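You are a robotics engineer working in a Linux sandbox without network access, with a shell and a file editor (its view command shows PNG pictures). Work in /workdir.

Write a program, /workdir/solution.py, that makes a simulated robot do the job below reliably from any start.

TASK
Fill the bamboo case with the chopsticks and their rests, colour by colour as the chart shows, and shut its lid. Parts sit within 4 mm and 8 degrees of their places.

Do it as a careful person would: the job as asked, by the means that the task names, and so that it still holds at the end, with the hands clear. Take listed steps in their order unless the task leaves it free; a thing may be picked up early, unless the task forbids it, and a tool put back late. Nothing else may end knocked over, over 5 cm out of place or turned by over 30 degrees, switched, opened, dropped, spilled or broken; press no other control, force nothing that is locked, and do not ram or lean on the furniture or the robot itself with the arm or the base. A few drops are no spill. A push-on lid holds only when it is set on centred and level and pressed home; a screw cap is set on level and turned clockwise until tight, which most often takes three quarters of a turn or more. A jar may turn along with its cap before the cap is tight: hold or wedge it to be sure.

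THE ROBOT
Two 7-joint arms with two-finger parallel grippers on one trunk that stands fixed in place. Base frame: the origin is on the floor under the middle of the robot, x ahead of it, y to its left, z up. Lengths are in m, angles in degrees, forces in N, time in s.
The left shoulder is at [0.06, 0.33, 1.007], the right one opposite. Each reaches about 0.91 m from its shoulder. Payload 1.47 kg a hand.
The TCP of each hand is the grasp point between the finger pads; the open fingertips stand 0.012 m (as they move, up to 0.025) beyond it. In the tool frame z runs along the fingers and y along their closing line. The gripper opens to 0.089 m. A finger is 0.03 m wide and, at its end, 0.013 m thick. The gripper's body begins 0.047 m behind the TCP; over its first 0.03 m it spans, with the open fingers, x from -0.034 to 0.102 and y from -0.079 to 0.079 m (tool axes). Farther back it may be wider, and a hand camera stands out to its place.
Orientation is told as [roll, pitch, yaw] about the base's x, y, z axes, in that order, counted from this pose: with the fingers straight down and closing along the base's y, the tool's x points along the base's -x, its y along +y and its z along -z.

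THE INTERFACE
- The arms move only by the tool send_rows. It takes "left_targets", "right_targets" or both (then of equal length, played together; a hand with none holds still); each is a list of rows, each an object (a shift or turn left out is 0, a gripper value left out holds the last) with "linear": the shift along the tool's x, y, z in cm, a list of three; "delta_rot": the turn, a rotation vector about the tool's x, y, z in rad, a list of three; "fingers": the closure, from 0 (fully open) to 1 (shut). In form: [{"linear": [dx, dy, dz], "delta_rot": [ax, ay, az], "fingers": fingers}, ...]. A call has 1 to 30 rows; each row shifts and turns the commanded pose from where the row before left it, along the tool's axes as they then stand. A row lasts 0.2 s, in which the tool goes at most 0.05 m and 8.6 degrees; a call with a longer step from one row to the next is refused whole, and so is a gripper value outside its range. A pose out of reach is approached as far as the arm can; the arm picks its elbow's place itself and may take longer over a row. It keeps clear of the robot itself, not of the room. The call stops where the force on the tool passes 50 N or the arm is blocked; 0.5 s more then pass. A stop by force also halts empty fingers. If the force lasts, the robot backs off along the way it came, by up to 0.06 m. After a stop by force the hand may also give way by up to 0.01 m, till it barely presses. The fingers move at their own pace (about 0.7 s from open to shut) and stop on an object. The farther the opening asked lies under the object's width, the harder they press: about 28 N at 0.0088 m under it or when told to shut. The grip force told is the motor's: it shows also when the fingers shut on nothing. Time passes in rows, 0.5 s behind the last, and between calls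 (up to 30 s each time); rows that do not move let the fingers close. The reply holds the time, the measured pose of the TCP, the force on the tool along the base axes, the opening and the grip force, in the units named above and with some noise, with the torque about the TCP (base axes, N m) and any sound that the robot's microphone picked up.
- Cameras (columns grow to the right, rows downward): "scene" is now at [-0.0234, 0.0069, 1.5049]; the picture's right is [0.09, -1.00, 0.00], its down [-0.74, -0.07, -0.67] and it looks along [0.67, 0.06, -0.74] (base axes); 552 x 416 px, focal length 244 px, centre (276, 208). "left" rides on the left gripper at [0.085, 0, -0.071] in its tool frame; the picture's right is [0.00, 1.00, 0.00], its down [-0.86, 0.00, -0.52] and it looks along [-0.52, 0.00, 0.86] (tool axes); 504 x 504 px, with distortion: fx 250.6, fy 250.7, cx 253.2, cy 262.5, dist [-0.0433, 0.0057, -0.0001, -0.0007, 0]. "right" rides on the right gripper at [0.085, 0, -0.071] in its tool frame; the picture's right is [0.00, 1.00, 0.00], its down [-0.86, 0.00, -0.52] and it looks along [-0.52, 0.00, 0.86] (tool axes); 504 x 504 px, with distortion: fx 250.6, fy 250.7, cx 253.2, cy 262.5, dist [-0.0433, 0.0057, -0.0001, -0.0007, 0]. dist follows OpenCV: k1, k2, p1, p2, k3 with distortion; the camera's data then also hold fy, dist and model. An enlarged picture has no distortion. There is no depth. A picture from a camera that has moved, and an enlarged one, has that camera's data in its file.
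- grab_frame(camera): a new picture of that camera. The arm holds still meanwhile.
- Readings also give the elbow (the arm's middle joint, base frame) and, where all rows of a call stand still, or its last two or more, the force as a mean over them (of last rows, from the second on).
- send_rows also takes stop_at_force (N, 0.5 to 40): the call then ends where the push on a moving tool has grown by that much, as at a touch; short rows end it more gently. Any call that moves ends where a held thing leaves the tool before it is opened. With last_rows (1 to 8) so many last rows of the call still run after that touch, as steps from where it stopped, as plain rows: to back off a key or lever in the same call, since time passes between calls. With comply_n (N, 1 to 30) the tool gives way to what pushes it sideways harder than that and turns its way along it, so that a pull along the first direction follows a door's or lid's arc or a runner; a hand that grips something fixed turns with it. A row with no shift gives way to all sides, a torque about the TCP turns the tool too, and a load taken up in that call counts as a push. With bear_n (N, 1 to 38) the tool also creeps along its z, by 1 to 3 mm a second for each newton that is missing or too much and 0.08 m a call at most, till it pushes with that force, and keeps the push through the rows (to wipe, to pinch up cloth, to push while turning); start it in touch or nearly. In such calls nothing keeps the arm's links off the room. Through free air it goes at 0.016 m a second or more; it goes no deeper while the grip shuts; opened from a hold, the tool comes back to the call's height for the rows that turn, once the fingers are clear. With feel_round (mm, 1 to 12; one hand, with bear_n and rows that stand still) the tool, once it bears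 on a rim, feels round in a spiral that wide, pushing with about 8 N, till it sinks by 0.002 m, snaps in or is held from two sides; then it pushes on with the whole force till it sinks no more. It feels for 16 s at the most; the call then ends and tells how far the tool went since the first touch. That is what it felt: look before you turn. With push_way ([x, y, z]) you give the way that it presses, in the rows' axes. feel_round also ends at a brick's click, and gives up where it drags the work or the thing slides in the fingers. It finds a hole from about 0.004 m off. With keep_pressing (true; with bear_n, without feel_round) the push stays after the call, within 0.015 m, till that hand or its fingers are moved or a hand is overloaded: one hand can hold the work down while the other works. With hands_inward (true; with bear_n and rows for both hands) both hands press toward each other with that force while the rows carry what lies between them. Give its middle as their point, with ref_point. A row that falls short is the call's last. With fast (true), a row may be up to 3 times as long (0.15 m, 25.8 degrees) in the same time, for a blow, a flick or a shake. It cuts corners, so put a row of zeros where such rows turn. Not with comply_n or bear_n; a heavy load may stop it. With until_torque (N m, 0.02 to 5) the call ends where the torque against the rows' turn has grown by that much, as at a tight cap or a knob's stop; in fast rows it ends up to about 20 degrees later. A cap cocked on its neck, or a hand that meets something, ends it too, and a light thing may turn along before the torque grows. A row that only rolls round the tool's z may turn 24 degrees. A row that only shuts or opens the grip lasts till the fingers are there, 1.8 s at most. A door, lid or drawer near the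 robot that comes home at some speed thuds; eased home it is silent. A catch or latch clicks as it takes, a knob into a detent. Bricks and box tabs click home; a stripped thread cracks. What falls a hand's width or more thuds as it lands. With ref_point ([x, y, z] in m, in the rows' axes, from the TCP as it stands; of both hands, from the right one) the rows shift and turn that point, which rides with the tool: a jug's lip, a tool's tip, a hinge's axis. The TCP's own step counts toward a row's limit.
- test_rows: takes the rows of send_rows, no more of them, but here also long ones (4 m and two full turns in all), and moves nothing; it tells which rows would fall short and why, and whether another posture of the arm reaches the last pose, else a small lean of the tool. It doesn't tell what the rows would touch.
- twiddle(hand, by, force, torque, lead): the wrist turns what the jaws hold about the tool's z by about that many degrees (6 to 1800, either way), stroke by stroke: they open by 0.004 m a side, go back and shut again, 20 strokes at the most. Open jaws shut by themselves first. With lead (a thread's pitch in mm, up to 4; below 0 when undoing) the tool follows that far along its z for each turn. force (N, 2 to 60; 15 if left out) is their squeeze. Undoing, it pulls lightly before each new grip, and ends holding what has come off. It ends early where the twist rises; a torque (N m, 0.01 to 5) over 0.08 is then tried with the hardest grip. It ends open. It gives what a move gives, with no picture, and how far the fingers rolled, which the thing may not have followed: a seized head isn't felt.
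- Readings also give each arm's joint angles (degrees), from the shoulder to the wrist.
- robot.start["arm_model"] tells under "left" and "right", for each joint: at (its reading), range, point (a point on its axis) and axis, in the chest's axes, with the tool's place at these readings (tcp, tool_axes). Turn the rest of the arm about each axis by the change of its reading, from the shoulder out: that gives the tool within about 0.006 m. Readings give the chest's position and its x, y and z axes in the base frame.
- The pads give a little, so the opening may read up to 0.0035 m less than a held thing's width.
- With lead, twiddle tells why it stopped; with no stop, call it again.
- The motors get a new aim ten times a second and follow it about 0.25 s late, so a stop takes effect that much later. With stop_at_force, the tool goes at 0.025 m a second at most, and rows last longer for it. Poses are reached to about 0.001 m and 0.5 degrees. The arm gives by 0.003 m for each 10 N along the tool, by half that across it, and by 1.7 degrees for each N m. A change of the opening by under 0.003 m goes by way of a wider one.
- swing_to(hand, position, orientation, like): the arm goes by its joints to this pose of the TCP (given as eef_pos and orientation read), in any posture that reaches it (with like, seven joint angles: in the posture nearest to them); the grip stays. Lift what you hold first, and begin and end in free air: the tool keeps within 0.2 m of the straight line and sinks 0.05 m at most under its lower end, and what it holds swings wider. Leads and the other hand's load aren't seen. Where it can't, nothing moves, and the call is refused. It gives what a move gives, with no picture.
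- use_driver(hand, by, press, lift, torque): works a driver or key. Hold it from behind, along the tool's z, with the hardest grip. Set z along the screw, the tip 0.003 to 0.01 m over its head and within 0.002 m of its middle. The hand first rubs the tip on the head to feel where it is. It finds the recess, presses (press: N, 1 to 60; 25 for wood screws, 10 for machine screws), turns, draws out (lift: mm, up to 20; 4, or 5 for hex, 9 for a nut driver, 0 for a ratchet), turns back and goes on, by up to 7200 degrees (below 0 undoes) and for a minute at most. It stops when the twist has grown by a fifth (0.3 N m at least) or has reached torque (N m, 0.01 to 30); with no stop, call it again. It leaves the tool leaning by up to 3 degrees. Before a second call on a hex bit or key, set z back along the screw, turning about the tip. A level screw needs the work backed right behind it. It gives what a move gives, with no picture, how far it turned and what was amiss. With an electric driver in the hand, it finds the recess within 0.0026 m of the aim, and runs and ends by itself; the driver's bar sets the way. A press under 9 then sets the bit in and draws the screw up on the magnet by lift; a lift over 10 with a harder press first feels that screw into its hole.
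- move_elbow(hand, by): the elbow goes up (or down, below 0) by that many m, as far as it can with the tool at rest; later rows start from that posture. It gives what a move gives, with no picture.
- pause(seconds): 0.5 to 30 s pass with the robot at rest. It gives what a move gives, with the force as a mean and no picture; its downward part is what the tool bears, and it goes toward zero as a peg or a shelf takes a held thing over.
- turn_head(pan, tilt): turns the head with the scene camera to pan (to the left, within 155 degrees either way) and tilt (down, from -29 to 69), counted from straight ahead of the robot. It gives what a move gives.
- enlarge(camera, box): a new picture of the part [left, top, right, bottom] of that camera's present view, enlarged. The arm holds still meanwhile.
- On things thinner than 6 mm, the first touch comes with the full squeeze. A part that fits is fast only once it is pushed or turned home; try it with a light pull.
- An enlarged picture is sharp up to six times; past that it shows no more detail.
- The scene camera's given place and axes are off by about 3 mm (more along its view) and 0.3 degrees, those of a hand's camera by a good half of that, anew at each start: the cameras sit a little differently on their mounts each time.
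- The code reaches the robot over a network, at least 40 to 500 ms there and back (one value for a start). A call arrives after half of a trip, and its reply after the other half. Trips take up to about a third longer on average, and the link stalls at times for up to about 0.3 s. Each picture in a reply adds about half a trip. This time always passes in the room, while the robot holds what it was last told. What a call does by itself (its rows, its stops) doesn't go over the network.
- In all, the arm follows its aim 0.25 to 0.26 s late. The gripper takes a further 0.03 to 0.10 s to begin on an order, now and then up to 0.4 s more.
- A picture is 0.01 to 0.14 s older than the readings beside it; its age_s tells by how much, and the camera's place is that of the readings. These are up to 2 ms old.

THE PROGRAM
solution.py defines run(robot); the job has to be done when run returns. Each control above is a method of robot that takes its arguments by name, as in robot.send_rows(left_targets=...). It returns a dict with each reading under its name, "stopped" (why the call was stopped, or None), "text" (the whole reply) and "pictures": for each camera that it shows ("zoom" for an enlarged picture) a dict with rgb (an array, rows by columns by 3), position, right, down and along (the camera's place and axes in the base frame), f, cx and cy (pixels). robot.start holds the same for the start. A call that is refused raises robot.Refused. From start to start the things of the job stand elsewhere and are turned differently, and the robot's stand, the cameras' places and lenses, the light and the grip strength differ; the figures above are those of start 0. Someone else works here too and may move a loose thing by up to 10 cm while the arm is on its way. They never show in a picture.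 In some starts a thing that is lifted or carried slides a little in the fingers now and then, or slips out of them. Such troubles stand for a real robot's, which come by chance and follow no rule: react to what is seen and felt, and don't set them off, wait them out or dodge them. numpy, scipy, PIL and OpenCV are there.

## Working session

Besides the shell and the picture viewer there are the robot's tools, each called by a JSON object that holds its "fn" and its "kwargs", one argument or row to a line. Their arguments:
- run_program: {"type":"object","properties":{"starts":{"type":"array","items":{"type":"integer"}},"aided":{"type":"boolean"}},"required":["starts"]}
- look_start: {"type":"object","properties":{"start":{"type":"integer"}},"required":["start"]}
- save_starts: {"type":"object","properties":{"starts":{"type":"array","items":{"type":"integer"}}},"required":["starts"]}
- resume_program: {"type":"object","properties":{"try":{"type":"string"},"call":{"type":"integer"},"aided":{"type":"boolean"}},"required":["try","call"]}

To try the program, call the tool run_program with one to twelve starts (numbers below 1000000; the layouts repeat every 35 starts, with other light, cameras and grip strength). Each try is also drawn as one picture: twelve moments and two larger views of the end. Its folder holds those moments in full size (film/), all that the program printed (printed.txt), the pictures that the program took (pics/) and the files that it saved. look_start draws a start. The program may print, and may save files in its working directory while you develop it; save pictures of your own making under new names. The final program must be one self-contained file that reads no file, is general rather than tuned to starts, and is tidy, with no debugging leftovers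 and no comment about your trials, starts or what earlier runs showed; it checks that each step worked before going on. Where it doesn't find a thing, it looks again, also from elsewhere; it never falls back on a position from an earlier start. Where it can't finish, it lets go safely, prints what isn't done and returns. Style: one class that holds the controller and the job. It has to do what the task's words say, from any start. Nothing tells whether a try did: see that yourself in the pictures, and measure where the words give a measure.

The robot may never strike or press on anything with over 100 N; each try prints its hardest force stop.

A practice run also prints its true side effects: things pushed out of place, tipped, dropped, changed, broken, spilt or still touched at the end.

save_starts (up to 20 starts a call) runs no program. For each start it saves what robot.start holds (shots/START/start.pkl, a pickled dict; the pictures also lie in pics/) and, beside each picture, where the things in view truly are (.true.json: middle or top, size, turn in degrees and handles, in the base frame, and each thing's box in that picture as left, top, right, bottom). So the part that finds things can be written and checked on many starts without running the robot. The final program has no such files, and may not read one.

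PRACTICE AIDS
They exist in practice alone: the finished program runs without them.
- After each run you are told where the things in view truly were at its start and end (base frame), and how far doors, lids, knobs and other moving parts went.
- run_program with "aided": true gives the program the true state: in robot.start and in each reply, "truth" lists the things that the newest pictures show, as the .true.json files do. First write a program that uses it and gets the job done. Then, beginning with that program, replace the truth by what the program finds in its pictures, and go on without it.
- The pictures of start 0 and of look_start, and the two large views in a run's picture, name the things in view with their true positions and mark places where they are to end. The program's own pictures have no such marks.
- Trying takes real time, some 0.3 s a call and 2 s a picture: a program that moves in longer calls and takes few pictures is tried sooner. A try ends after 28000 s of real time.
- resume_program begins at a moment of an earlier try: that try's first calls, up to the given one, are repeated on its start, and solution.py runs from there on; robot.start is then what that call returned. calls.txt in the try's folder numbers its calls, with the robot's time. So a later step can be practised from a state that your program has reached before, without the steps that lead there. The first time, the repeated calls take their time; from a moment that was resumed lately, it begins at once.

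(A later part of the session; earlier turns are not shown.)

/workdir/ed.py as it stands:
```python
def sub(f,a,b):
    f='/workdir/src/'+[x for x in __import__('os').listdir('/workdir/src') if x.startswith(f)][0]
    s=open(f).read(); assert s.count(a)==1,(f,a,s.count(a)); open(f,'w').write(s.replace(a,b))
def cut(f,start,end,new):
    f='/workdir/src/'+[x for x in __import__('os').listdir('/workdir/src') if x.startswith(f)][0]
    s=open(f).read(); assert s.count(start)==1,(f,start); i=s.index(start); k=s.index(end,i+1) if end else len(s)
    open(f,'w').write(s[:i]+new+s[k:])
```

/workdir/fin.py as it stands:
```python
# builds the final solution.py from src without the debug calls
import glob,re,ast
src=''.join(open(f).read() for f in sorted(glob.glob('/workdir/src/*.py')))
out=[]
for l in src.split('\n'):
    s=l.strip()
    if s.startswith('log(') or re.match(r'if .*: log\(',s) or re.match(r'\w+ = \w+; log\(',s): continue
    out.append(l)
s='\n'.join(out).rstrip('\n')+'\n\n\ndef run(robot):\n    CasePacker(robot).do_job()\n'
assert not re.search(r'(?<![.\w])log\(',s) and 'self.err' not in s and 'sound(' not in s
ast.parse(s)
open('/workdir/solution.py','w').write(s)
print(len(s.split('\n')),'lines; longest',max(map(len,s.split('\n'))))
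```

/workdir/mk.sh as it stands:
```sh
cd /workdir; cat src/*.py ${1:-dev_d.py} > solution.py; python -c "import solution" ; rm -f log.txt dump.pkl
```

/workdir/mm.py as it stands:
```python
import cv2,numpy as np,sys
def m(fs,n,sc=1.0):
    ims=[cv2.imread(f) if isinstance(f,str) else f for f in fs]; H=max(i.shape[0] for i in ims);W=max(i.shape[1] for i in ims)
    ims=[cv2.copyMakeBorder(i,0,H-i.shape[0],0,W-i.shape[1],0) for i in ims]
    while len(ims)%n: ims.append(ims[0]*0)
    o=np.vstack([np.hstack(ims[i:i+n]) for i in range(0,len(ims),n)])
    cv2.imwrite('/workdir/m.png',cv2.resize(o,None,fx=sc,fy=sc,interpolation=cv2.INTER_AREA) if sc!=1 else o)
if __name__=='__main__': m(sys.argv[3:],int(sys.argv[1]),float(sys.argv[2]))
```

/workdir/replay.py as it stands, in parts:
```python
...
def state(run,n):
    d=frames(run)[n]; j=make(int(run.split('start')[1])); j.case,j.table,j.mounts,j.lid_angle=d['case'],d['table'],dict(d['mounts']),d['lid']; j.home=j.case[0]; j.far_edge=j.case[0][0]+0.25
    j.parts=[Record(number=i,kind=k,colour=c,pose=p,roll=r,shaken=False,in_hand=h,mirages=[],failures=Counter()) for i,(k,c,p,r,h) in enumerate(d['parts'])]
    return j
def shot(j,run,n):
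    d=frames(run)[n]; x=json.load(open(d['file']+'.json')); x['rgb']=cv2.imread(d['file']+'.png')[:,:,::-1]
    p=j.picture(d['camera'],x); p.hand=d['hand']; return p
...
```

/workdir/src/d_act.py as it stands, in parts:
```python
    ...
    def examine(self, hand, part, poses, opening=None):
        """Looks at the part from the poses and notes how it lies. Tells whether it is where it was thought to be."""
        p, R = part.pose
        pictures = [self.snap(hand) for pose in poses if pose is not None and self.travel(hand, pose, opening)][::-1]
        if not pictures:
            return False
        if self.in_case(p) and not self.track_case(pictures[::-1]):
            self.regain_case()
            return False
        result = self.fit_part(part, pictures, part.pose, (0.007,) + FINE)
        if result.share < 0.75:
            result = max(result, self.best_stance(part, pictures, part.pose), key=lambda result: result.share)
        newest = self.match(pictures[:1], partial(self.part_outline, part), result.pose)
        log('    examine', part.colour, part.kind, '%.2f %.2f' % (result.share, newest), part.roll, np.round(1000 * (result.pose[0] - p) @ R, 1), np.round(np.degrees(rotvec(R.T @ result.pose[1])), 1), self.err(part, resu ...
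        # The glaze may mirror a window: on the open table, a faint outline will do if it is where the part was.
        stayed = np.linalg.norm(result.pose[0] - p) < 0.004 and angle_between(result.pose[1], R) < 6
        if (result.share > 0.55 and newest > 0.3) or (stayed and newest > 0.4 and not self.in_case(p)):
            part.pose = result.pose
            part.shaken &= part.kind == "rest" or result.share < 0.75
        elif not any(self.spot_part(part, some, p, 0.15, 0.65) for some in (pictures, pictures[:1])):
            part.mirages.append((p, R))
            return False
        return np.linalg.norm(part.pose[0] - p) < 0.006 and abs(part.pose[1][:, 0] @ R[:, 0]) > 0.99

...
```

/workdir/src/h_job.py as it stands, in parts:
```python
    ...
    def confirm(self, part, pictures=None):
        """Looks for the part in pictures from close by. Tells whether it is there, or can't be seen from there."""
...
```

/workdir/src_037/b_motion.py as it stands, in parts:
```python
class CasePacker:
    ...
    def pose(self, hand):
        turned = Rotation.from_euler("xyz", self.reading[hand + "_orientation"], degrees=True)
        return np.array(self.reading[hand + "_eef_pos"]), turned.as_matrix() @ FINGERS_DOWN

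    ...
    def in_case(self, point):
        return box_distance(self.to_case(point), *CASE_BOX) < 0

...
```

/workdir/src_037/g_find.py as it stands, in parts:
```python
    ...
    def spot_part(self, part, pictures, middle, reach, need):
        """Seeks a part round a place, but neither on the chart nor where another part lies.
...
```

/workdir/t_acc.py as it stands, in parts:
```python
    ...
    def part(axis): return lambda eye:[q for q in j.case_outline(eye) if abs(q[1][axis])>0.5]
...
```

View /workdir/m.png

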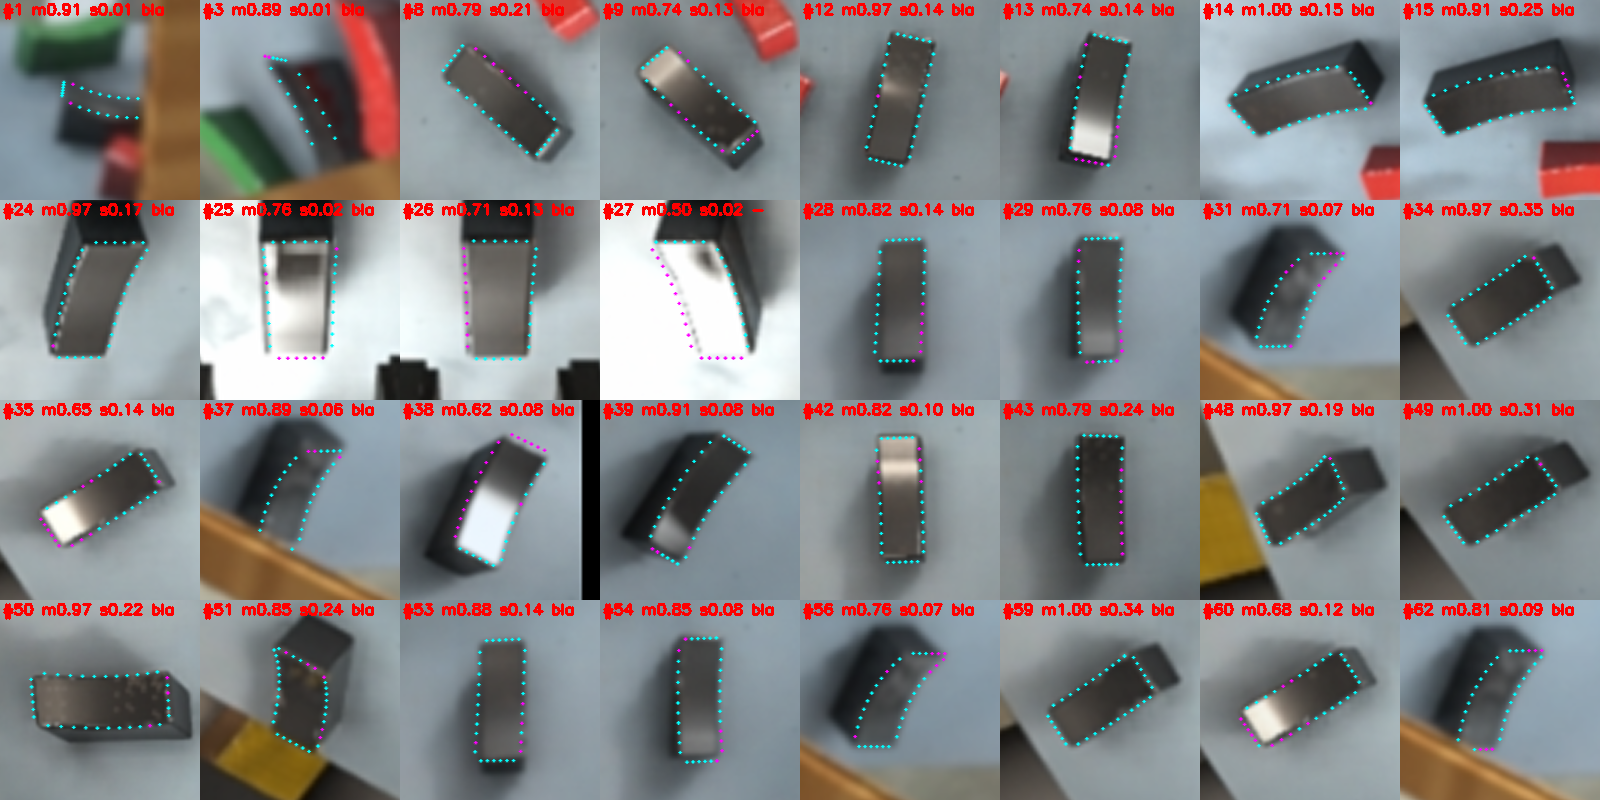

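```bash
cd /workdir && awk '/#27/{f=1} f' runs/038_start2119/log.txt | head -75 | cut -c1-110 | grep -v swung; cat > t_gl2.py <<'E'
from replay import *
import offline
offline.log=print
run='038_start2119'; j=state(run,28); part=[q for q in j.parts if (q.kind,q.colour)==('rest','black')][0]; part.shaken=True
for pair in (28,29),(34,35),(42,43),(48,49):
    P=[shot(j,run,n) for n in pair]
    print(pair, j.spot_part(part,P,np.array([0.397,0.008,0.748]),0.04,0.3), part.pose and part.pose[0])
E
python t_gl2.py
```

```text
      #27
    examine black rest 0.38 0.29 0 [-1.  -0.1 -0.9] [ 0.  -0.  -0.5] TRUE-est [2.7 0.  1.7] yaw 0.2 tilt 0 z [
      guess black rest [0.323 0.114 0.748] 0.01 1
      guess black rest [0.383 0.007 0.748] 0.03 1
      guess black rest [0.32  0.114 0.748] -0.08 0
      guess black rest [0.303 0.126 0.748] -0.08 0
      guess black rest [0.319 0.055 0.748] 0.02 1
      guess black rest [0.302 0.065 0.748] 0.04 1
      guess black rest [0.384 0.015 0.747] 0.03 1
      guess black rest [0.437 0.016 0.748] -0.09 0
      guess black rest [0.321 0.113 0.748] -0.08 0
      guess black rest [0.384 0.009 0.748] -0.07 0
      guess black rest [0.32  0.114 0.748] -0.08 0
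      guess black rest [0.303 0.126 0.748] -0.08 0
  SEARCH [('black', 'rest')] [0.3611 0.0674 0.8451]
      #28
      #29
      guess black rest [ 0.517 -0.025  0.748] 0.02 0
      guess black rest [ 0.516 -0.053  0.748] 0.10 1
      guess black rest [ 0.522 -0.035  0.748] 0.11 0
      guess black rest [ 0.522 -0.065  0.748] 0.11 1
      guess black rest [0.249 0.071 0.747] 0.07 1
      guess black rest [ 0.522 -0.065  0.748] 0.12 1
      guess black rest [0.233 0.07  0.748] 0.14 1
      guess black rest [ 0.516 -0.053  0.748] 0.11 1
    REGAIN CASE
    lid 120.0 0.87
      #30
      #31
    case [ 0.2 -0.   0. ] 0.04 0.99
    lid 120.0 0.76
      guess black rest [0.314 0.126 0.748] -0.08 0
      guess black rest [0.398 0.006 0.748] 0.14 0
      guess black rest [0.214 0.706 0.748] 0.22 0
      guess black rest [ 0.519 -0.026  0.748] 0.01 0
      #32
      #33
      guess black rest [0.47  0.751 0.747] 0.03 2
      guess black rest [0.488 0.756 0.747] 0.22 2
      guess black rest [0.589 0.704 0.747] 0.18 2
      guess black rest [0.599 0.696 0.748] 0.04 2
      guess black rest [0.533 0.471 0.747] 0.05 2
      guess black rest [0.532 0.509 0.747] 0.04 2
      guess black rest [0.531 0.538 0.747] 0.04 2
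      guess black rest [0.589 0.704 0.747] 0.15 2
      guess black rest [0.314 0.126 0.748] -0.08 0
      guess black rest [0.398 0.006 0.748] 0.14 0
      guess black rest [0.214 0.706 0.748] 0.22 0
      guess black rest [ 0.519 -0.026  0.748] 0.01 0
      #34
      #35
      guess black rest [0.397 0.007 0.748] 0.41 2
      guess black rest [0.34  0.018 0.748] 0.03 2
      guess black rest [0.218 0.155 0.748] 0.02 1
      guess black rest [0.294 0.027 0.748] 0.02 2
      guess black rest [0.337 0.011 0.748] 0.03 2
      guess black rest [0.565 0.125 0.748] 0.09 1
      guess black rest [0.397 0.014 0.748] -0.12 2
      guess black rest [0.334 0.028 0.748] 0.03 2
      guess black rest [0.314 0.126 0.748] -0.08 0
      guess black rest [0.397 0.007 0.748] 0.41 2
      guess black rest [0.214 0.706 0.748] 0.22 0
      guess black rest [ 0.521 -0.025  0.747] 0.08 2
      #36
      #37
      guess black rest [0.326 0.183 0.747] 0.26 2
      guess black rest [0.278 0.167 0.747] 0.03 2
      guess black rest [0.339 0.195 0.748] 0.02 2
      guess black rest [0.674 0.461 0.748] 0.05 1
      guess black rest [0.32  0.165 0.747] 0.51 2
      guess black rest [0.397 0.007 0.748] 0.31 1
      guess black rest [0.4  0.01 0.75] 0.53 1
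      guess black rest [0.35 0.01 0.75] 0.01 1
      guess black rest [0.4  0.01 0.75] 0.50 1
(28, 29) 0.5253069015110241 [0.4  0.01 0.75]
      guess black rest [0.4  0.01 0.75] 0.79 1
(34, 35) 0.7941176470588235 [0.4  0.01 0.75]
      guess black rest [0.4  0.01 0.75] 0.72 1
      guess black rest [0.36 0.04 0.75] 0.00 1
      guess black rest [0.4  0.01 0.75] 0.74 1
      guess black rest [0.43 0.01 0.75] 0.01 1
      guess black rest [0.36 0.04 0.75] 0.00 1
      guess black rest [0.36 0.03 0.75] 0.05 1
(42, 43) 0.7352941176470589 [0.4  0.01 0.75]
      guess black rest [0.4  0.01 0.75] 1.00 1
(48, 49) 1.0 [0.39 0.01 0.75]
```

```bash
cd /workdir && python - <<'E'
from ed import *
sub('d','''            part.mirages.append((p, R))
            return False
''','''            if self.in_case(p):
                part.mirages.append((p, R))
            else:
                part.pose = p, R
                self.confirm(part)
            return False
''')
E
python fin.py; sh mk.sh dev_m.py
```

```text
1958 lines; longest 120
```

{"fn": "run_program", "kwargs": {
  "starts": [2119],
  "aided": true
}}

```text
start 2119: the program ran to its end; ended at 302 s after 156 calls; force stops 0; side effects: none; picture: runs/039_start2119/film.png
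truly, at the start (base frame, m): bamboo case middle [0.545, 0.247, 0.753], turned -171.0 degrees; red chopstick rest middle [0.397, 0.007, 0.748], turned -30.0 degrees; red chopstick middle [0.6, 0.533, 0.758], turned 0.0 degrees; red chopstick middle [0.6, -0.035, 0.758], turned 180.0 degrees; yellow chopstick rest middle [0.428, 0.598, 0.748], turned -91.0 degrees; yellow chopstick middle [0.6, 0.477, 0.758], turned 0.0 degrees; yellow chopstick middle [0.6, -0.091, 0.758], turned 180.0 degrees; green chopstick rest middle [0.415, -0.106, 0.748], turned -161.0 degrees; green chopstick middle [0.6, 0.561, 0.758], turned 0.0 degrees; green chopstick middle [0.6, -0.063, 0.758], turned 180.0 degrees; blue chopstick rest middle [0.424, 0.507, 0.748], turned -127.0 degrees; blue chopstick middle [0.6, 0.449, 0.758], turned 0.0 degrees; blue chopstick middle [0.6, -0.007, 0.758], turned 180.0 degrees; black chopstick rest middle [0.407, -0.04, 0.748], turned -12.0 degrees; black chopstick middle [0.6, 0.505, 0.758], turned 0.0 degrees; black chopstick middle [0.6, 0.021, 0.758], turned 180.0 degrees
truly, at the end (base frame, m): bamboo case middle [0.546, 0.247, 0.753], turned -171.0 degrees; red chopstick rest middle [0.673, 0.191, 0.753], turned 10.0 degrees; red chopstick middle [0.6, 0.533, 0.758], turned 0.0 degrees; red chopstick middle [0.6, -0.035, 0.758], turned 180.0 degrees; yellow chopstick rest middle [0.428, 0.598, 0.748], turned -91.0 degrees; yellow chopstick middle [0.6, 0.477, 0.758], turned 0.0 degrees; yellow chopstick middle [0.6, -0.091, 0.758], turned 180.0 degrees; green chopstick rest middle [0.415, -0.106, 0.748], turned -161.0 degrees; green chopstick middle [0.6, 0.561, 0.758], turned 0.0 degrees; green chopstick middle [0.6, -0.063, 0.758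], turned 180.0 degrees; blue chopstick rest middle [0.424, 0.507, 0.748], turned -127.0 degrees; blue chopstick middle [0.6, 0.449, 0.758], turned 0.0 degrees; blue chopstick middle [0.6, -0.007, 0.758], turned 180.0 degrees; black chopstick rest middle [0.648, 0.34, 0.753], turned -170.0 degrees; black chopstick middle [0.6, 0.505, 0.758], turned 0.0 degrees; black chopstick middle [0.6, 0.021, 0.758], turned 180.0 degrees
True 231.0
True 301.4
Done: the case is packed and its lid is shut.
```

```bash
cd /workdir && python fin.py && wc -l solution.py && grep -n "log(\|truth\|open(\|pickle\|debug" solution.py | head -20; cp solution.py sol_040.py; python -c "import ast;ast.parse(open('solution.py').read());print('ok')"
```

```text
1958 lines; longest 120
1957 solution.py
1078:        r, g, b = np.moveaxis(np.log(rgb + 6), 2, 0)
ok
```

```bash
cd /workdir && sed -n 1,420p solution.py
```

```text
"""Packs a bamboo gift case with chopsticks and rests as its chart shows, and shuts the lid."""
from collections import Counter
from contextlib import suppress
from functools import partial, reduce
from itertools import groupby, islice, product
from types import SimpleNamespace as Record

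import cv2
import numpy as np
from scipy.sparse.csgraph import dijkstra
from scipy.spatial.distance import cdist
from scipy.spatial.transform import Rotation

MM = 0.001
UP = np.array([0.0, 0.0, 1.0])
FINGERS_DOWN = np.diag([-1.0, 1.0, -1.0])
HANDS = {"left": 1, "right": -1}
COLOURS = ("red", "yellow", "green", "blue", "black")

# The arm and its gripper.
UPPER_ARM, FOREARM, FOREARM_KINK = 0.2977, 0.3512, np.radians(12.7)
WRIST_BACK, WRIST_OFFSET = 0.2468, 0.076
FULL_OPENING, WIDE = 0.0888, 0.08
HAND_CAMERA = np.array([0.085, 0.0, -0.071])
PARKED_JOINTS, READY_JOINTS = [-40, -25, 0, 127, 0, 77, -40], [-17, 18, 0, 80, 0, 82, -17]
MOUNT_LEEWAY = (0.003,) * 3 + (0.005,) * 3
HAND_BOXES = MM * np.array([        # x, y, z ranges in tool axes: housing, plug, camera, flange
    [-34, 34, -54, 54, -155, -46], [-56, -30, -20, 20, -120, -78],
    [30, 110, -17, 17, -125, -62], [-42, 42, -50, 50, -230, -150]])

# The case, in its own axes: u from the pockets to the coloured ends, v toward the hinge, z up.
HALF_U, HALF_V, WALL, RIM, FLOOR = 0.153, 0.107, 0.006, 0.0268, 0.0055
DIVIDER_U, DIVIDER_TOP, RAILS_U, TEETH_TOP = -0.0844, 0.0248, (-0.042, 0.108), 0.024
BAYS_U = (-0.0632, 0.129)
POCKET_U, POCKET_HALF, POCKET_TOP = -0.1168, (0.0233, 0.00925), 0.0095
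ROW_PITCH, PAIR_HALF, STICK_U, STICK_Z = 0.038, 0.008, 0.0328, 0.018
HINGE_V, HINGE_Z, LID_LENGTH, LID_THICK, LID_FRAME = 0.1076, 0.0276, 0.213, 0.006, 0.02
LID_OPEN, LID_SHUT = 120.0, 2.0
CASE_BOX = np.array([[-HALF_U, -HALF_V, -1.0], [HALF_U, HALF_V, 1.0]])
CASE_BOXES = np.array(
    [[u - 0.003, u + 0.003, -HALF_V, HALF_V, 0, top] for u, top in (
        (0.003 - HALF_U, RIM), (HALF_U - 0.003, RIM), (DIVIDER_U, DIVIDER_TOP),
        (RAILS_U[0], TEETH_TOP), (RAILS_U[1], TEETH_TOP))]
    + [[-HALF_U, HALF_U, v - 0.003, v + 0.003, 0, RIM] for v in (0.003 - HALF_V, HALF_V - 0.003)]
    + [[u - 0.0035, u + 0.0035, -HALF_V, HALF_V, 0, POCKET_TOP] for u in (POCKET_U - 0.0268, POCKET_U + 0.0268)]
    + [[-HALF_U, DIVIDER_U, v - 0.00975, v + 0.00975, 0, POCKET_TOP] for v in ROW_PITCH * np.arange(-2.5, 3)])
LID_BOX = np.array([[-HALF_U, HALF_U, -LID_LENGTH, 0, 0, LID_THICK]])
LID_BARS = np.array([[u, u + LID_FRAME, -LID_LENGTH, 0, 0, LID_THICK] for u in (-HALF_U, HALF_U - LID_FRAME)]
                    + [[-HALF_U, HALF_U, y - LID_FRAME, y, 0, LID_THICK] for y in (0, LID_FRAME - LID_LENGTH)])

# The parts. A chopstick's x runs toward its coloured end, a rest's z toward its saddle.
STICK_HALF, BAND_START, BUTT_RADIUS, POINT_RADIUS = 0.1125, 0.0525, 0.0036, 0.0017
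REST_HALF, SADDLE, REST_ROLLS = np.array([0.022, 0.008, 0.0085]), 0.004, (0, 90, 180, 270)
RACK_RAIL, CHART_MIDDLE = 0.074, 0.115

# The ways of working.
LID_REACH, WEDGE, NOTCH, SLIDE, STICK_DIP, PATIENCE = 0.009, 52.0, 0.007, 0.038, 0.0278, 5000
ROUTE_MARGINS = (0.035, False), (0.022, False), (0.012, False), (0.012, True), (0.005, True)
POCKET_TRIES = MM * np.array([(0, 0, 0), (1.7, 0, 0), (-1.7, 0, 0), (0, 1.3, 0), (0, -1.3, 0),
                              (3.4, 0, 0), (-3.4, 0, 0)])

# Patterns as seen from above: a colour, a stroke (x, y to x, y in mm) that has it, and strokes beside it that don't.
CASE_PATTERN = [("wood", (-140, -104, 140, -104), (-140, -140, 140, -140), (-10, -70, 80, -70)),
                ("wood", (-10, 104, 80, 104), (-10, 65, 80, 65)), ("wood", (150, -95, 150, 95), (190, -95, 190, 95)),
                ("wood", (108, -80, 108, 80), (70, -80, 70, 80)), ("wood", (-42, -80, -42, 80), (0, -80, 0, 80)),
                ("wood", (-84, -80, -84, 80), (0, -80, 0, 80)), ("wood", (-150, -95, -150, 95), (-190, -95, -190, 95))]
STICK_PATTERN = [(None, (58, 0, 106, 0), (58, 8, 106, 8), (58, -8, 106, -8)), (None, (96, 0, 108, 0), (120, 0, 130, 0)),
                 (None, (56, 0, 68, 0), (32, 0, 44, 0)),
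                 ("wood", (-100, 0, 45, 0), (-100, 8, 45, 8), (-100, -8, 45, -8))]
REST_PATTERN = [(None, (-17, side * 4, 17, side * 4), (-17, side * 18, 17, side * 18)) for side in (-1, 1)]
REST_PATTERN += [(None, (end * 15, -4, end * 15, 4), (end * 33, -4, end * 33, 4)) for end in (-1, 1)]
PACKED_SPANS = {"chopstick": ((92, 138), (-20, 40)), "rest": ((-132, -102), (-20, 40))}
DOUBTFUL = 0.7
COARSE, FINE = (0.02, 0.012, 0.008), (0.005, 0.003, 0.002, 0.001, 0.001)


def unit(v):
    v = np.asarray(v, float)
    return v / (np.linalg.norm(v, axis=-1, keepdims=True) + 1e-12)


def turn(axis, degrees):
    """The rotation about an axis, given as a vector or as one of "x", "y", "z"."""
    axis = np.eye(3)["xyz".index(axis)] if isinstance(axis, str) else unit(axis)
    return cv2.Rodrigues(axis * np.radians(degrees))[0]


def rotvec(R):
    return Rotation.from_matrix(R).as_rotvec()


def angle_between(A, B):
    return np.degrees(np.arccos(np.clip((np.trace(A.T @ B) - 1) / 2, -1, 1)))


def level_axes(direction):
    """Axes with x along the direction and z as nearly upward as that allows."""
    x = unit(direction)
    y = unit(np.cross(UP, x))
    return np.stack([x, y, np.cross(x, y)], 1)


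def is_askew(part):
    """Whether it is a rest that lies on none of its long faces."""
    return part.kind == "rest" and part.pose[1][2, 2] < 0.9999


def line(a, b, step):
    a, b = np.asarray(a, float), np.asarray(b, float)
    return np.linspace(a, b, int(np.linalg.norm(b - a) / step) + 2)


def stick_radius(x):
    return np.interp(x, [-STICK_HALF, BAND_START], [POINT_RADIUS, BUTT_RADIUS])


def fingertip(opening):
    """How far the fingertips stand beyond the TCP: they swing on 55 mm links."""
    return np.sqrt(0.055 ** 2 - (opening / 2 - 0.009) ** 2) - 0.0298


def box_distance(points, low, high):
    d = np.maximum(low - points, points - high)
    return np.linalg.norm(np.maximum(d, 0), axis=-1) + np.minimum(d.max(-1), 0)


def crosses(points, eye, boxes):
    """Whether a box stands between each point and the eye."""
    way = (eye - points)[:, None] + 1e-12
    a, b = (boxes[:, ::2] - points[:, None]) / way, (boxes[:, 1::2] - points[:, None]) / way
    enter, leave = np.minimum(a, b).max(2), np.maximum(a, b).min(2)
    return (leave > np.maximum(enter, 0) + 0.001).any(1)


def segment_distance(points, a, b):
    t = np.clip((points - a) @ (b - a) / ((b - a) @ (b - a) + 1e-12), 0, 1)
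    return np.linalg.norm(points - a - t[..., None] * (b - a), axis=-1)


class CasePacker:
    """Controller and job. A pose is a pair (position, axes) in the base frame."""

    def __init__(self, robot):
        self.robot = robot
        self.reading = robot.start
        chest = np.array(robot.start["chest position"])
        self.shoulder = {h: chest + robot.start["arm_model"][h]["point"][0] for h in HANDS}
        self.aim = {h: self.pose(h) for h in HANDS}
        self.held = dict.fromkeys(HANDS)
        self.mounts = {camera: np.zeros(6) for camera in ("scene", *HANDS)}
        self.table = None
        self.case = None
        self.lid_angle = LID_OPEN
        self.home = None
        self.in_doubt = False
        self.far_edge = None
        self.fixtures = []
        self.vacated = []
        self.racked = []
        self.slots = []
        self.parts = [Record(number=number, kind=kind, colour=colour, pose=None, roll=0, shaken=False,
                             in_hand=None, origin=None, mirages=[], failures=Counter())
                      for number, (kind, colour) in enumerate(product(("chopstick", "chopstick", "rest"), COLOURS))]

    # ------------------------------------------------------------------ moving the arms

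    def pose(self, hand):
        turned = Rotation.from_euler("xyz", self.reading[hand + "_orientation"], degrees=True)
        return np.array(self.reading[hand + "_eef_pos"]), turned.as_matrix() @ FINGERS_DOWN

    def opening(self, hand):
        return self.reading[hand + "_grip_width"]

    @staticmethod
    def rows(start, path, step, degrees):
        """Rows that lead from the start through the poses of the path."""
        rows = []
        p, R = start
        for q, S in path:
            spin = rotvec(R.T @ S)
            count = int(max(np.linalg.norm(q - p) / step, np.degrees(np.linalg.norm(spin)) / degrees)) + 1
            for _ in range(count):
                rows.append({"linear": (100 * R.T @ (q - p) / count).tolist(), "delta_rot": (spin / count).tolist()})
                R = R @ cv2.Rodrigues(spin / count)[0]
            p, R = q, S
        return rows

    def move(self, hand, path, step=0.04, opening=None, touch=None):
        """Follows the path. Tells whether the hand came to its end."""
        rows = self.rows(self.aim[hand], path, step, 8.0) + [{"linear": [0.0, 0.0, 0.0]}]
        if opening is not None:
            rows[0]["fingers"] = float(np.clip(1 - opening / FULL_OPENING, 0, 1))
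        options = {"stop_at_force": touch} if touch else {}
        for first in range(0, len(rows), 30):
            self.reading = self.robot.send_rows(**{hand + "_targets": rows[first:first + 30]}, **options)
            if self.reading["stopped"]:
                break
        (p, R), (q, S) = self.pose(hand), path[-1]
        miss = np.linalg.norm(p - q)
        arrived = not self.reading["stopped"] and miss < 0.01 and angle_between(R, S) < 2.5
        trust = 0.5 if arrived and miss < 0.0015 else 1.0
        self.aim[hand] = q + trust * (p - q), S @ cv2.Rodrigues(trust * rotvec(S.T @ R))[0]
        return arrived

    def creep(self, hand, goal, way, touch, stages=(0.028, 0.012)):
        """Nears the goal along a line, in stages, till it touches. Gives the way still to go."""
        p, R = goal
        if all(self.move(hand, [(p + distance * way, R)], step=0.012) for distance in stages):
            self.move(hand, [goal], step=0.003, touch=touch)
        return (self.pose(hand)[0] - p) @ way

    def glide(self, hand, shift, step=0.01, touch=None):
        p, R = self.aim[hand]
        return self.move(hand, [(p + shift, R)], step=step, touch=touch)

    def set_fingers(self, hand, opening):
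        closure = float(np.clip(1 - opening / FULL_OPENING, 0, 1))
        self.reading = self.robot.send_rows(**{hand + "_targets": [{"fingers": closure}]})
        return self.opening(hand)

    # ------------------------------------------------------------------ what the arms can do

    def posture(self, hand, pose, reserve=1):
        """Wrist and elbow of the arm with its elbow up, and the strain (0 is easy) of that posture.
        None where the joints can't do it, or have less left than the reserve that plans keep."""
        p, R = pose
        shoulder, z = self.shoulder[hand], R[:, 2]
        crown = p - WRIST_BACK * z
        forearm = crown - shoulder
        for i in range(3):
            inward = -unit(forearm - (forearm @ z) * z)
            wrist = crown + WRIST_OFFSET * inward
            span = np.linalg.norm(wrist - shoulder)
            if i == 0:
                stretch = span
                if stretch > 0.643 - 0.005 * reserve or stretch < 0.2:
                    return None
            along = (wrist - shoulder) / span
            above = unit(UP - along[2] * along)
            x = min((span ** 2 + UPPER_ARM ** 2 - FOREARM ** 2) / (2 * span), UPPER_ARM)
            rise = np.sqrt(UPPER_ARM ** 2 - x ** 2)
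            slope = np.arctan2(rise, span - x) + FOREARM_KINK
            forearm = np.cos(slope) * along - np.sin(slope) * above
        bend = np.degrees(np.arccos(np.clip(forearm @ z, -1, 1)))
        twist = np.degrees(np.arccos(np.clip(inward @ R[:, 0], -1, 1)))
        if bend < 15 + 3 * reserve or twist < 19 + 3 * reserve or inward @ (crown - shoulder) > 0:
            return None
        strain = max(0, stretch - 0.61) / 0.03 + max(0, 50 - twist) / 25 + max(0, 30 - bend) / 12
        return Record(crown=crown, wrist=wrist, elbow=shoulder + x * along + rise * above, strain=strain)

    def heading(self, hand, pose):
        """The tool's lean (a rotation vector) and its yaw, unwrapped so that the last joint can follow."""
        p, R = pose
        axis = np.cross(-UP, R[:, 2])
        lean = unit(axis) * np.arctan2(np.linalg.norm(axis), -R[2, 2])
        x = cv2.Rodrigues(-lean)[0] @ R[:, 0]
        reach = p - WRIST_BACK * R[:, 2] - self.shoulder[hand]
        bearing = np.degrees(np.arctan2(reach[1], reach[0]))
        return lean, bearing + (np.degrees(np.arctan2(-x[1], -x[0])) - bearing) % 360

    def blend(self, hand, a, b):
        """Poses from a to b, turning the way that keeps the last joint off its ends."""
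        (lean_a, yaw_a), (lean_b, yaw_b) = self.heading(hand, a), self.heading(hand, b)
        turning = abs(yaw_b - yaw_a) + np.degrees(np.linalg.norm(lean_b - lean_a))
        count = int(max(np.linalg.norm(b[0] - a[0]) / 0.03, turning / 7.5)) + 1
        return [(a[0] + t * (b[0] - a[0]),
                 cv2.Rodrigues(lean_a + t * (lean_b - lean_a))[0]
                 @ turn("z", yaw_a + t * (yaw_b - yaw_a)) @ FINGERS_DOWN)
                for t in np.arange(1, count + 1) / count]

    # ------------------------------------------------------------------ what stands in the way

    def from_case(self, points):
        p, R = self.case
        return p + np.asarray(points, float) @ R.T

    def to_case(self, points):
        p, R = self.case
        return (np.asarray(points, float) - p) @ R

    def in_case(self, point):
        return box_distance(self.to_case(point), *CASE_BOX) < 0

    @staticmethod
    def lid_point(u, radius, depth, degrees):
        """A point of the lid in the case's axes; depth counts from its inner face outward."""
        c, s = np.cos(np.radians(degrees)), np.sin(np.radians(degrees))
        return np.stack(np.broadcast_arrays(u, HINGE_V - radius * c + depth * s, HINGE_Z + radius * s + depth * c), -1)

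    @staticmethod
    def balls(points, radius):
        points = np.asarray(points).reshape(-1, 3)
        return np.column_stack([points, np.broadcast_to(radius, len(points))])

    def part_balls(self, part, pose=None):
        p, R = pose or part.pose
        if part.kind == "chopstick":
            x = np.linspace(-STICK_HALF + 0.002, STICK_HALF - 0.002, 56)
            return self.balls(p + x[:, None] * R[:, 0], stick_radius(x))
        grid = np.array(list(product(np.linspace(-1, 1, 9), (-1, 0, 1), (-1, 0, 1))))
        return self.balls(p + (grid * (REST_HALF - 0.002)) @ R.T, 0.002)

    def lid_balls(self, degrees, step=0.008):
        r = LID_THICK / 2
        u, radius = np.meshgrid(line([r - HALF_U], [HALF_U - r], step), line([r], [LID_LENGTH - r], step))
        return self.balls(self.from_case(self.lid_point(u, radius, r, degrees)), r)

    def obstacles(self, without=None, lid=True):
        """Everything known on the table, as balls (x, y, z, radius)."""
        r = 0.001
        bars = [(side * (HALF_U - WALL / 2), RIM) for side in (-1, 1)]
        bars += [(DIVIDER_U, DIVIDER_TOP)] + [(u, TEETH_TOP) for u in RAILS_U]
        edges = [line((u + e, -HALF_V, top - r), (u + e, HALF_V, top - r), 0.004)
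                 for u, top in bars for e in (-0.002, 0.002)]
        edges += [line((-HALF_U, side * v, RIM - r), (HALF_U, side * v, RIM - r), 0.004)
                  for side in (-1, 1) for v in (HALF_V - r, HALF_V - WALL + r)]
        balls = [self.balls(self.from_case(np.vstack(edges)), r)] + self.fixtures
        balls += [self.part_balls(part) for part in self.parts if part is not without and part.pose]
        return np.vstack(balls + ([self.lid_balls(self.lid_angle)] if lid else []))

    def ground(self, points):
        """The height of the table, or of the case's floor, under the points."""
        u, v, _ = self.to_case(points).T
        inside = (abs(u) < HALF_U) & (abs(v) < HALF_V)
        return self.table + np.where(inside, np.where(u < DIVIDER_U, POCKET_TOP, FLOOR), 0.0)

    @staticmethod
    def finger_distance(local, opening, solid):
        """Distances of points, given in tool axes, from the two fingers and, if solid, the gap between them."""
        tip = fingertip(opening)
        folded = np.column_stack([abs(local[:, :2]), local[:, 2]])
        thickness = 0.010 + np.clip(0.25 * (tip - local[:, 2]), 0, 0.0033)
        high = np.column_stack(np.broadcast_arrays(0.0155, opening / 2 + thickness, tip))
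        return box_distance(folded, np.array([-1, -1 if solid else opening / 2, -0.05]), high)

    def headroom(self, pose, opening):
        """How high the fingertips stand over the ground."""
        p, R = pose
        corners = [(x, y * (opening / 2 + 0.010), fingertip(opening)) for x in (-0.0145, 0.0145) for y in (-1, 1)]
        corners = p + np.array(corners) @ R.T
        return (corners[:, 2] - self.ground(corners)).min()

    def clearance(self, hand, pose, opening, balls, moving=False):
        """The least room round the fingers and, less a margin, the arm. On the move, the hand's load counts too."""
        p, R = pose
        arm = self.posture(hand, pose, reserve=0)
        if arm is None:
            return -1.0
        tip = fingertip(opening)
        room = self.headroom(pose, opening) + 0.001
        boxes = np.vstack([HAND_BOXES, [-0.014, 0.014, -opening / 2 - 0.039, opening / 2 + 0.039, -0.05, tip - 0.038]])
        low, high = boxes[:, ::2], boxes[:, 1::2]
        room = min(room, p[2] + np.minimum(low * R[2], high * R[2]).sum(1).min() - self.table - 0.012)
        local = (balls[:, :3] - p) @ R
        near = (local[:, 0] ** 2 + local[:, 1] ** 2 < 0.17 ** 2) & (local[:, 2] < 0.1)
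        if near.any():
            points, radii = local[near], balls[near, 3]
            room = min(room, (self.finger_distance(points, opening, moving) - radii).min())
            back = points[:, 2] < 0.02
            if back.any():
                room = min(room, (box_distance(points[back, None], low, high).min(1) - radii[back]).min() - 0.005)
            if moving and self.held[hand]:
                a, b, radius = self.load(self.held[hand])
                room = min(room, (segment_distance(points, a, b) - radii).min() - radius)
        tall = balls[balls[:, 2] > min(arm.crown[2], arm.wrist[2]) - 0.13]
        if len(tall):
            links = ((arm.crown, arm.crown - 0.02 * R[:, 2], 0.062), (arm.crown, arm.wrist, 0.062),
                     (arm.wrist, arm.elbow, 0.07))
            for a, b, radius in links:
                room = min(room, (segment_distance(tall[:, :3], a, b) - tall[:, 3]).min() - radius - 0.008)
        return min(room, min(arm.crown[2], arm.wrist[2]) - self.table - 0.1)

    def vias(self, hand, poses, wide):
        """Poses round the given ones by which a way might lead: higher, nearer the shoulder and, if wide, aside."""
        u, v, _ = self.case[1].T
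        for p, R in poses:
            home = unit((self.shoulder[hand] - p) * [1, 1, 0])
            shifts = [pull * home for pull in (0.0, 0.07, 0.16)]
            shifts += [0.26 * home] + [size * way for size in (0.04, 0.12) for way in (u, -u, v, -v)] if wide else []
            turns = [R, poses[0][1], poses[-1][1], turn("z", self.heading(hand, (p, R))[1]) @ FINGERS_DOWN]
            for shift, way, rise, S in product(shifts, (UP, -R[:, 2]), (0.0, 0.05, 0.11, 0.19), turns):
                yield p + rise * way + shift, S

    def route(self, hand, start, goal, opening):
        """A path between two poses with as much room round it as can be had, or None."""
        paths = (self.short_route(hand, start, goal, opening, margin, wide) for margin, wide in ROUTE_MARGINS)
        return next(filter(None, paths), None)

    def short_route(self, hand, start, goal, opening, margin, wide):
        """A short path that keeps the margin, save near its ends, or None. A load is kept well over the table."""
        def room(pose):
            return self.clearance(hand, pose, opening, balls, moving=True)

        def need(pose):
            eased = [least + 0.1 * np.linalg.norm(pose[0] - p) + 0.00005 * angle_between(pose[1], R)
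                     for (p, R), least in ends]
            return min(margin, *eased)

        def free(a, b):
            path = self.blend(hand, a, b)
            return all(room(pose) >= need(pose) for pose in path[2::4] + path[::4] + path[1::2])

        balls = self.obstacles(without=self.held[hand])
        if room(goal) < -0.001:
            return None
        ends = [(pose, max(-0.004, room(pose) - 0.002)) for pose in (start, goal)]
        direct = self.blend(hand, start, goal)
        if free(start, goal):
            return direct
        nodes, corner = [start, goal], np.minimum(start[0], goal[0])
        for via in self.vias(hand, (start, direct[len(direct) // 2], goal), wide):
            fresh = all(np.linalg.norm(via[0] - q) > 0.025 or angle_between(via[1], S) > 10 for q, S in nodes)
            if fresh and via[0][2] >= corner[2] - 0.01 and room(via) >= need(via) + 0.003:
                nodes.append(via)
        headings = [self.heading(hand, node) for node in nodes]
        places = np.array([np.r_[p, 0.1 * lean, 0.001 * yaw] for (p, _), (lean, yaw) in zip(nodes, headings)])
        overhang = (corner[0] - places[:, 0]).clip(0) * bool(self.held[hand])
        lengths = cdist(places, places)
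        lengths += 20 * wide * lengths ** 2 + 0.02 + overhang + overhang[:, None]
        checked = set()
```

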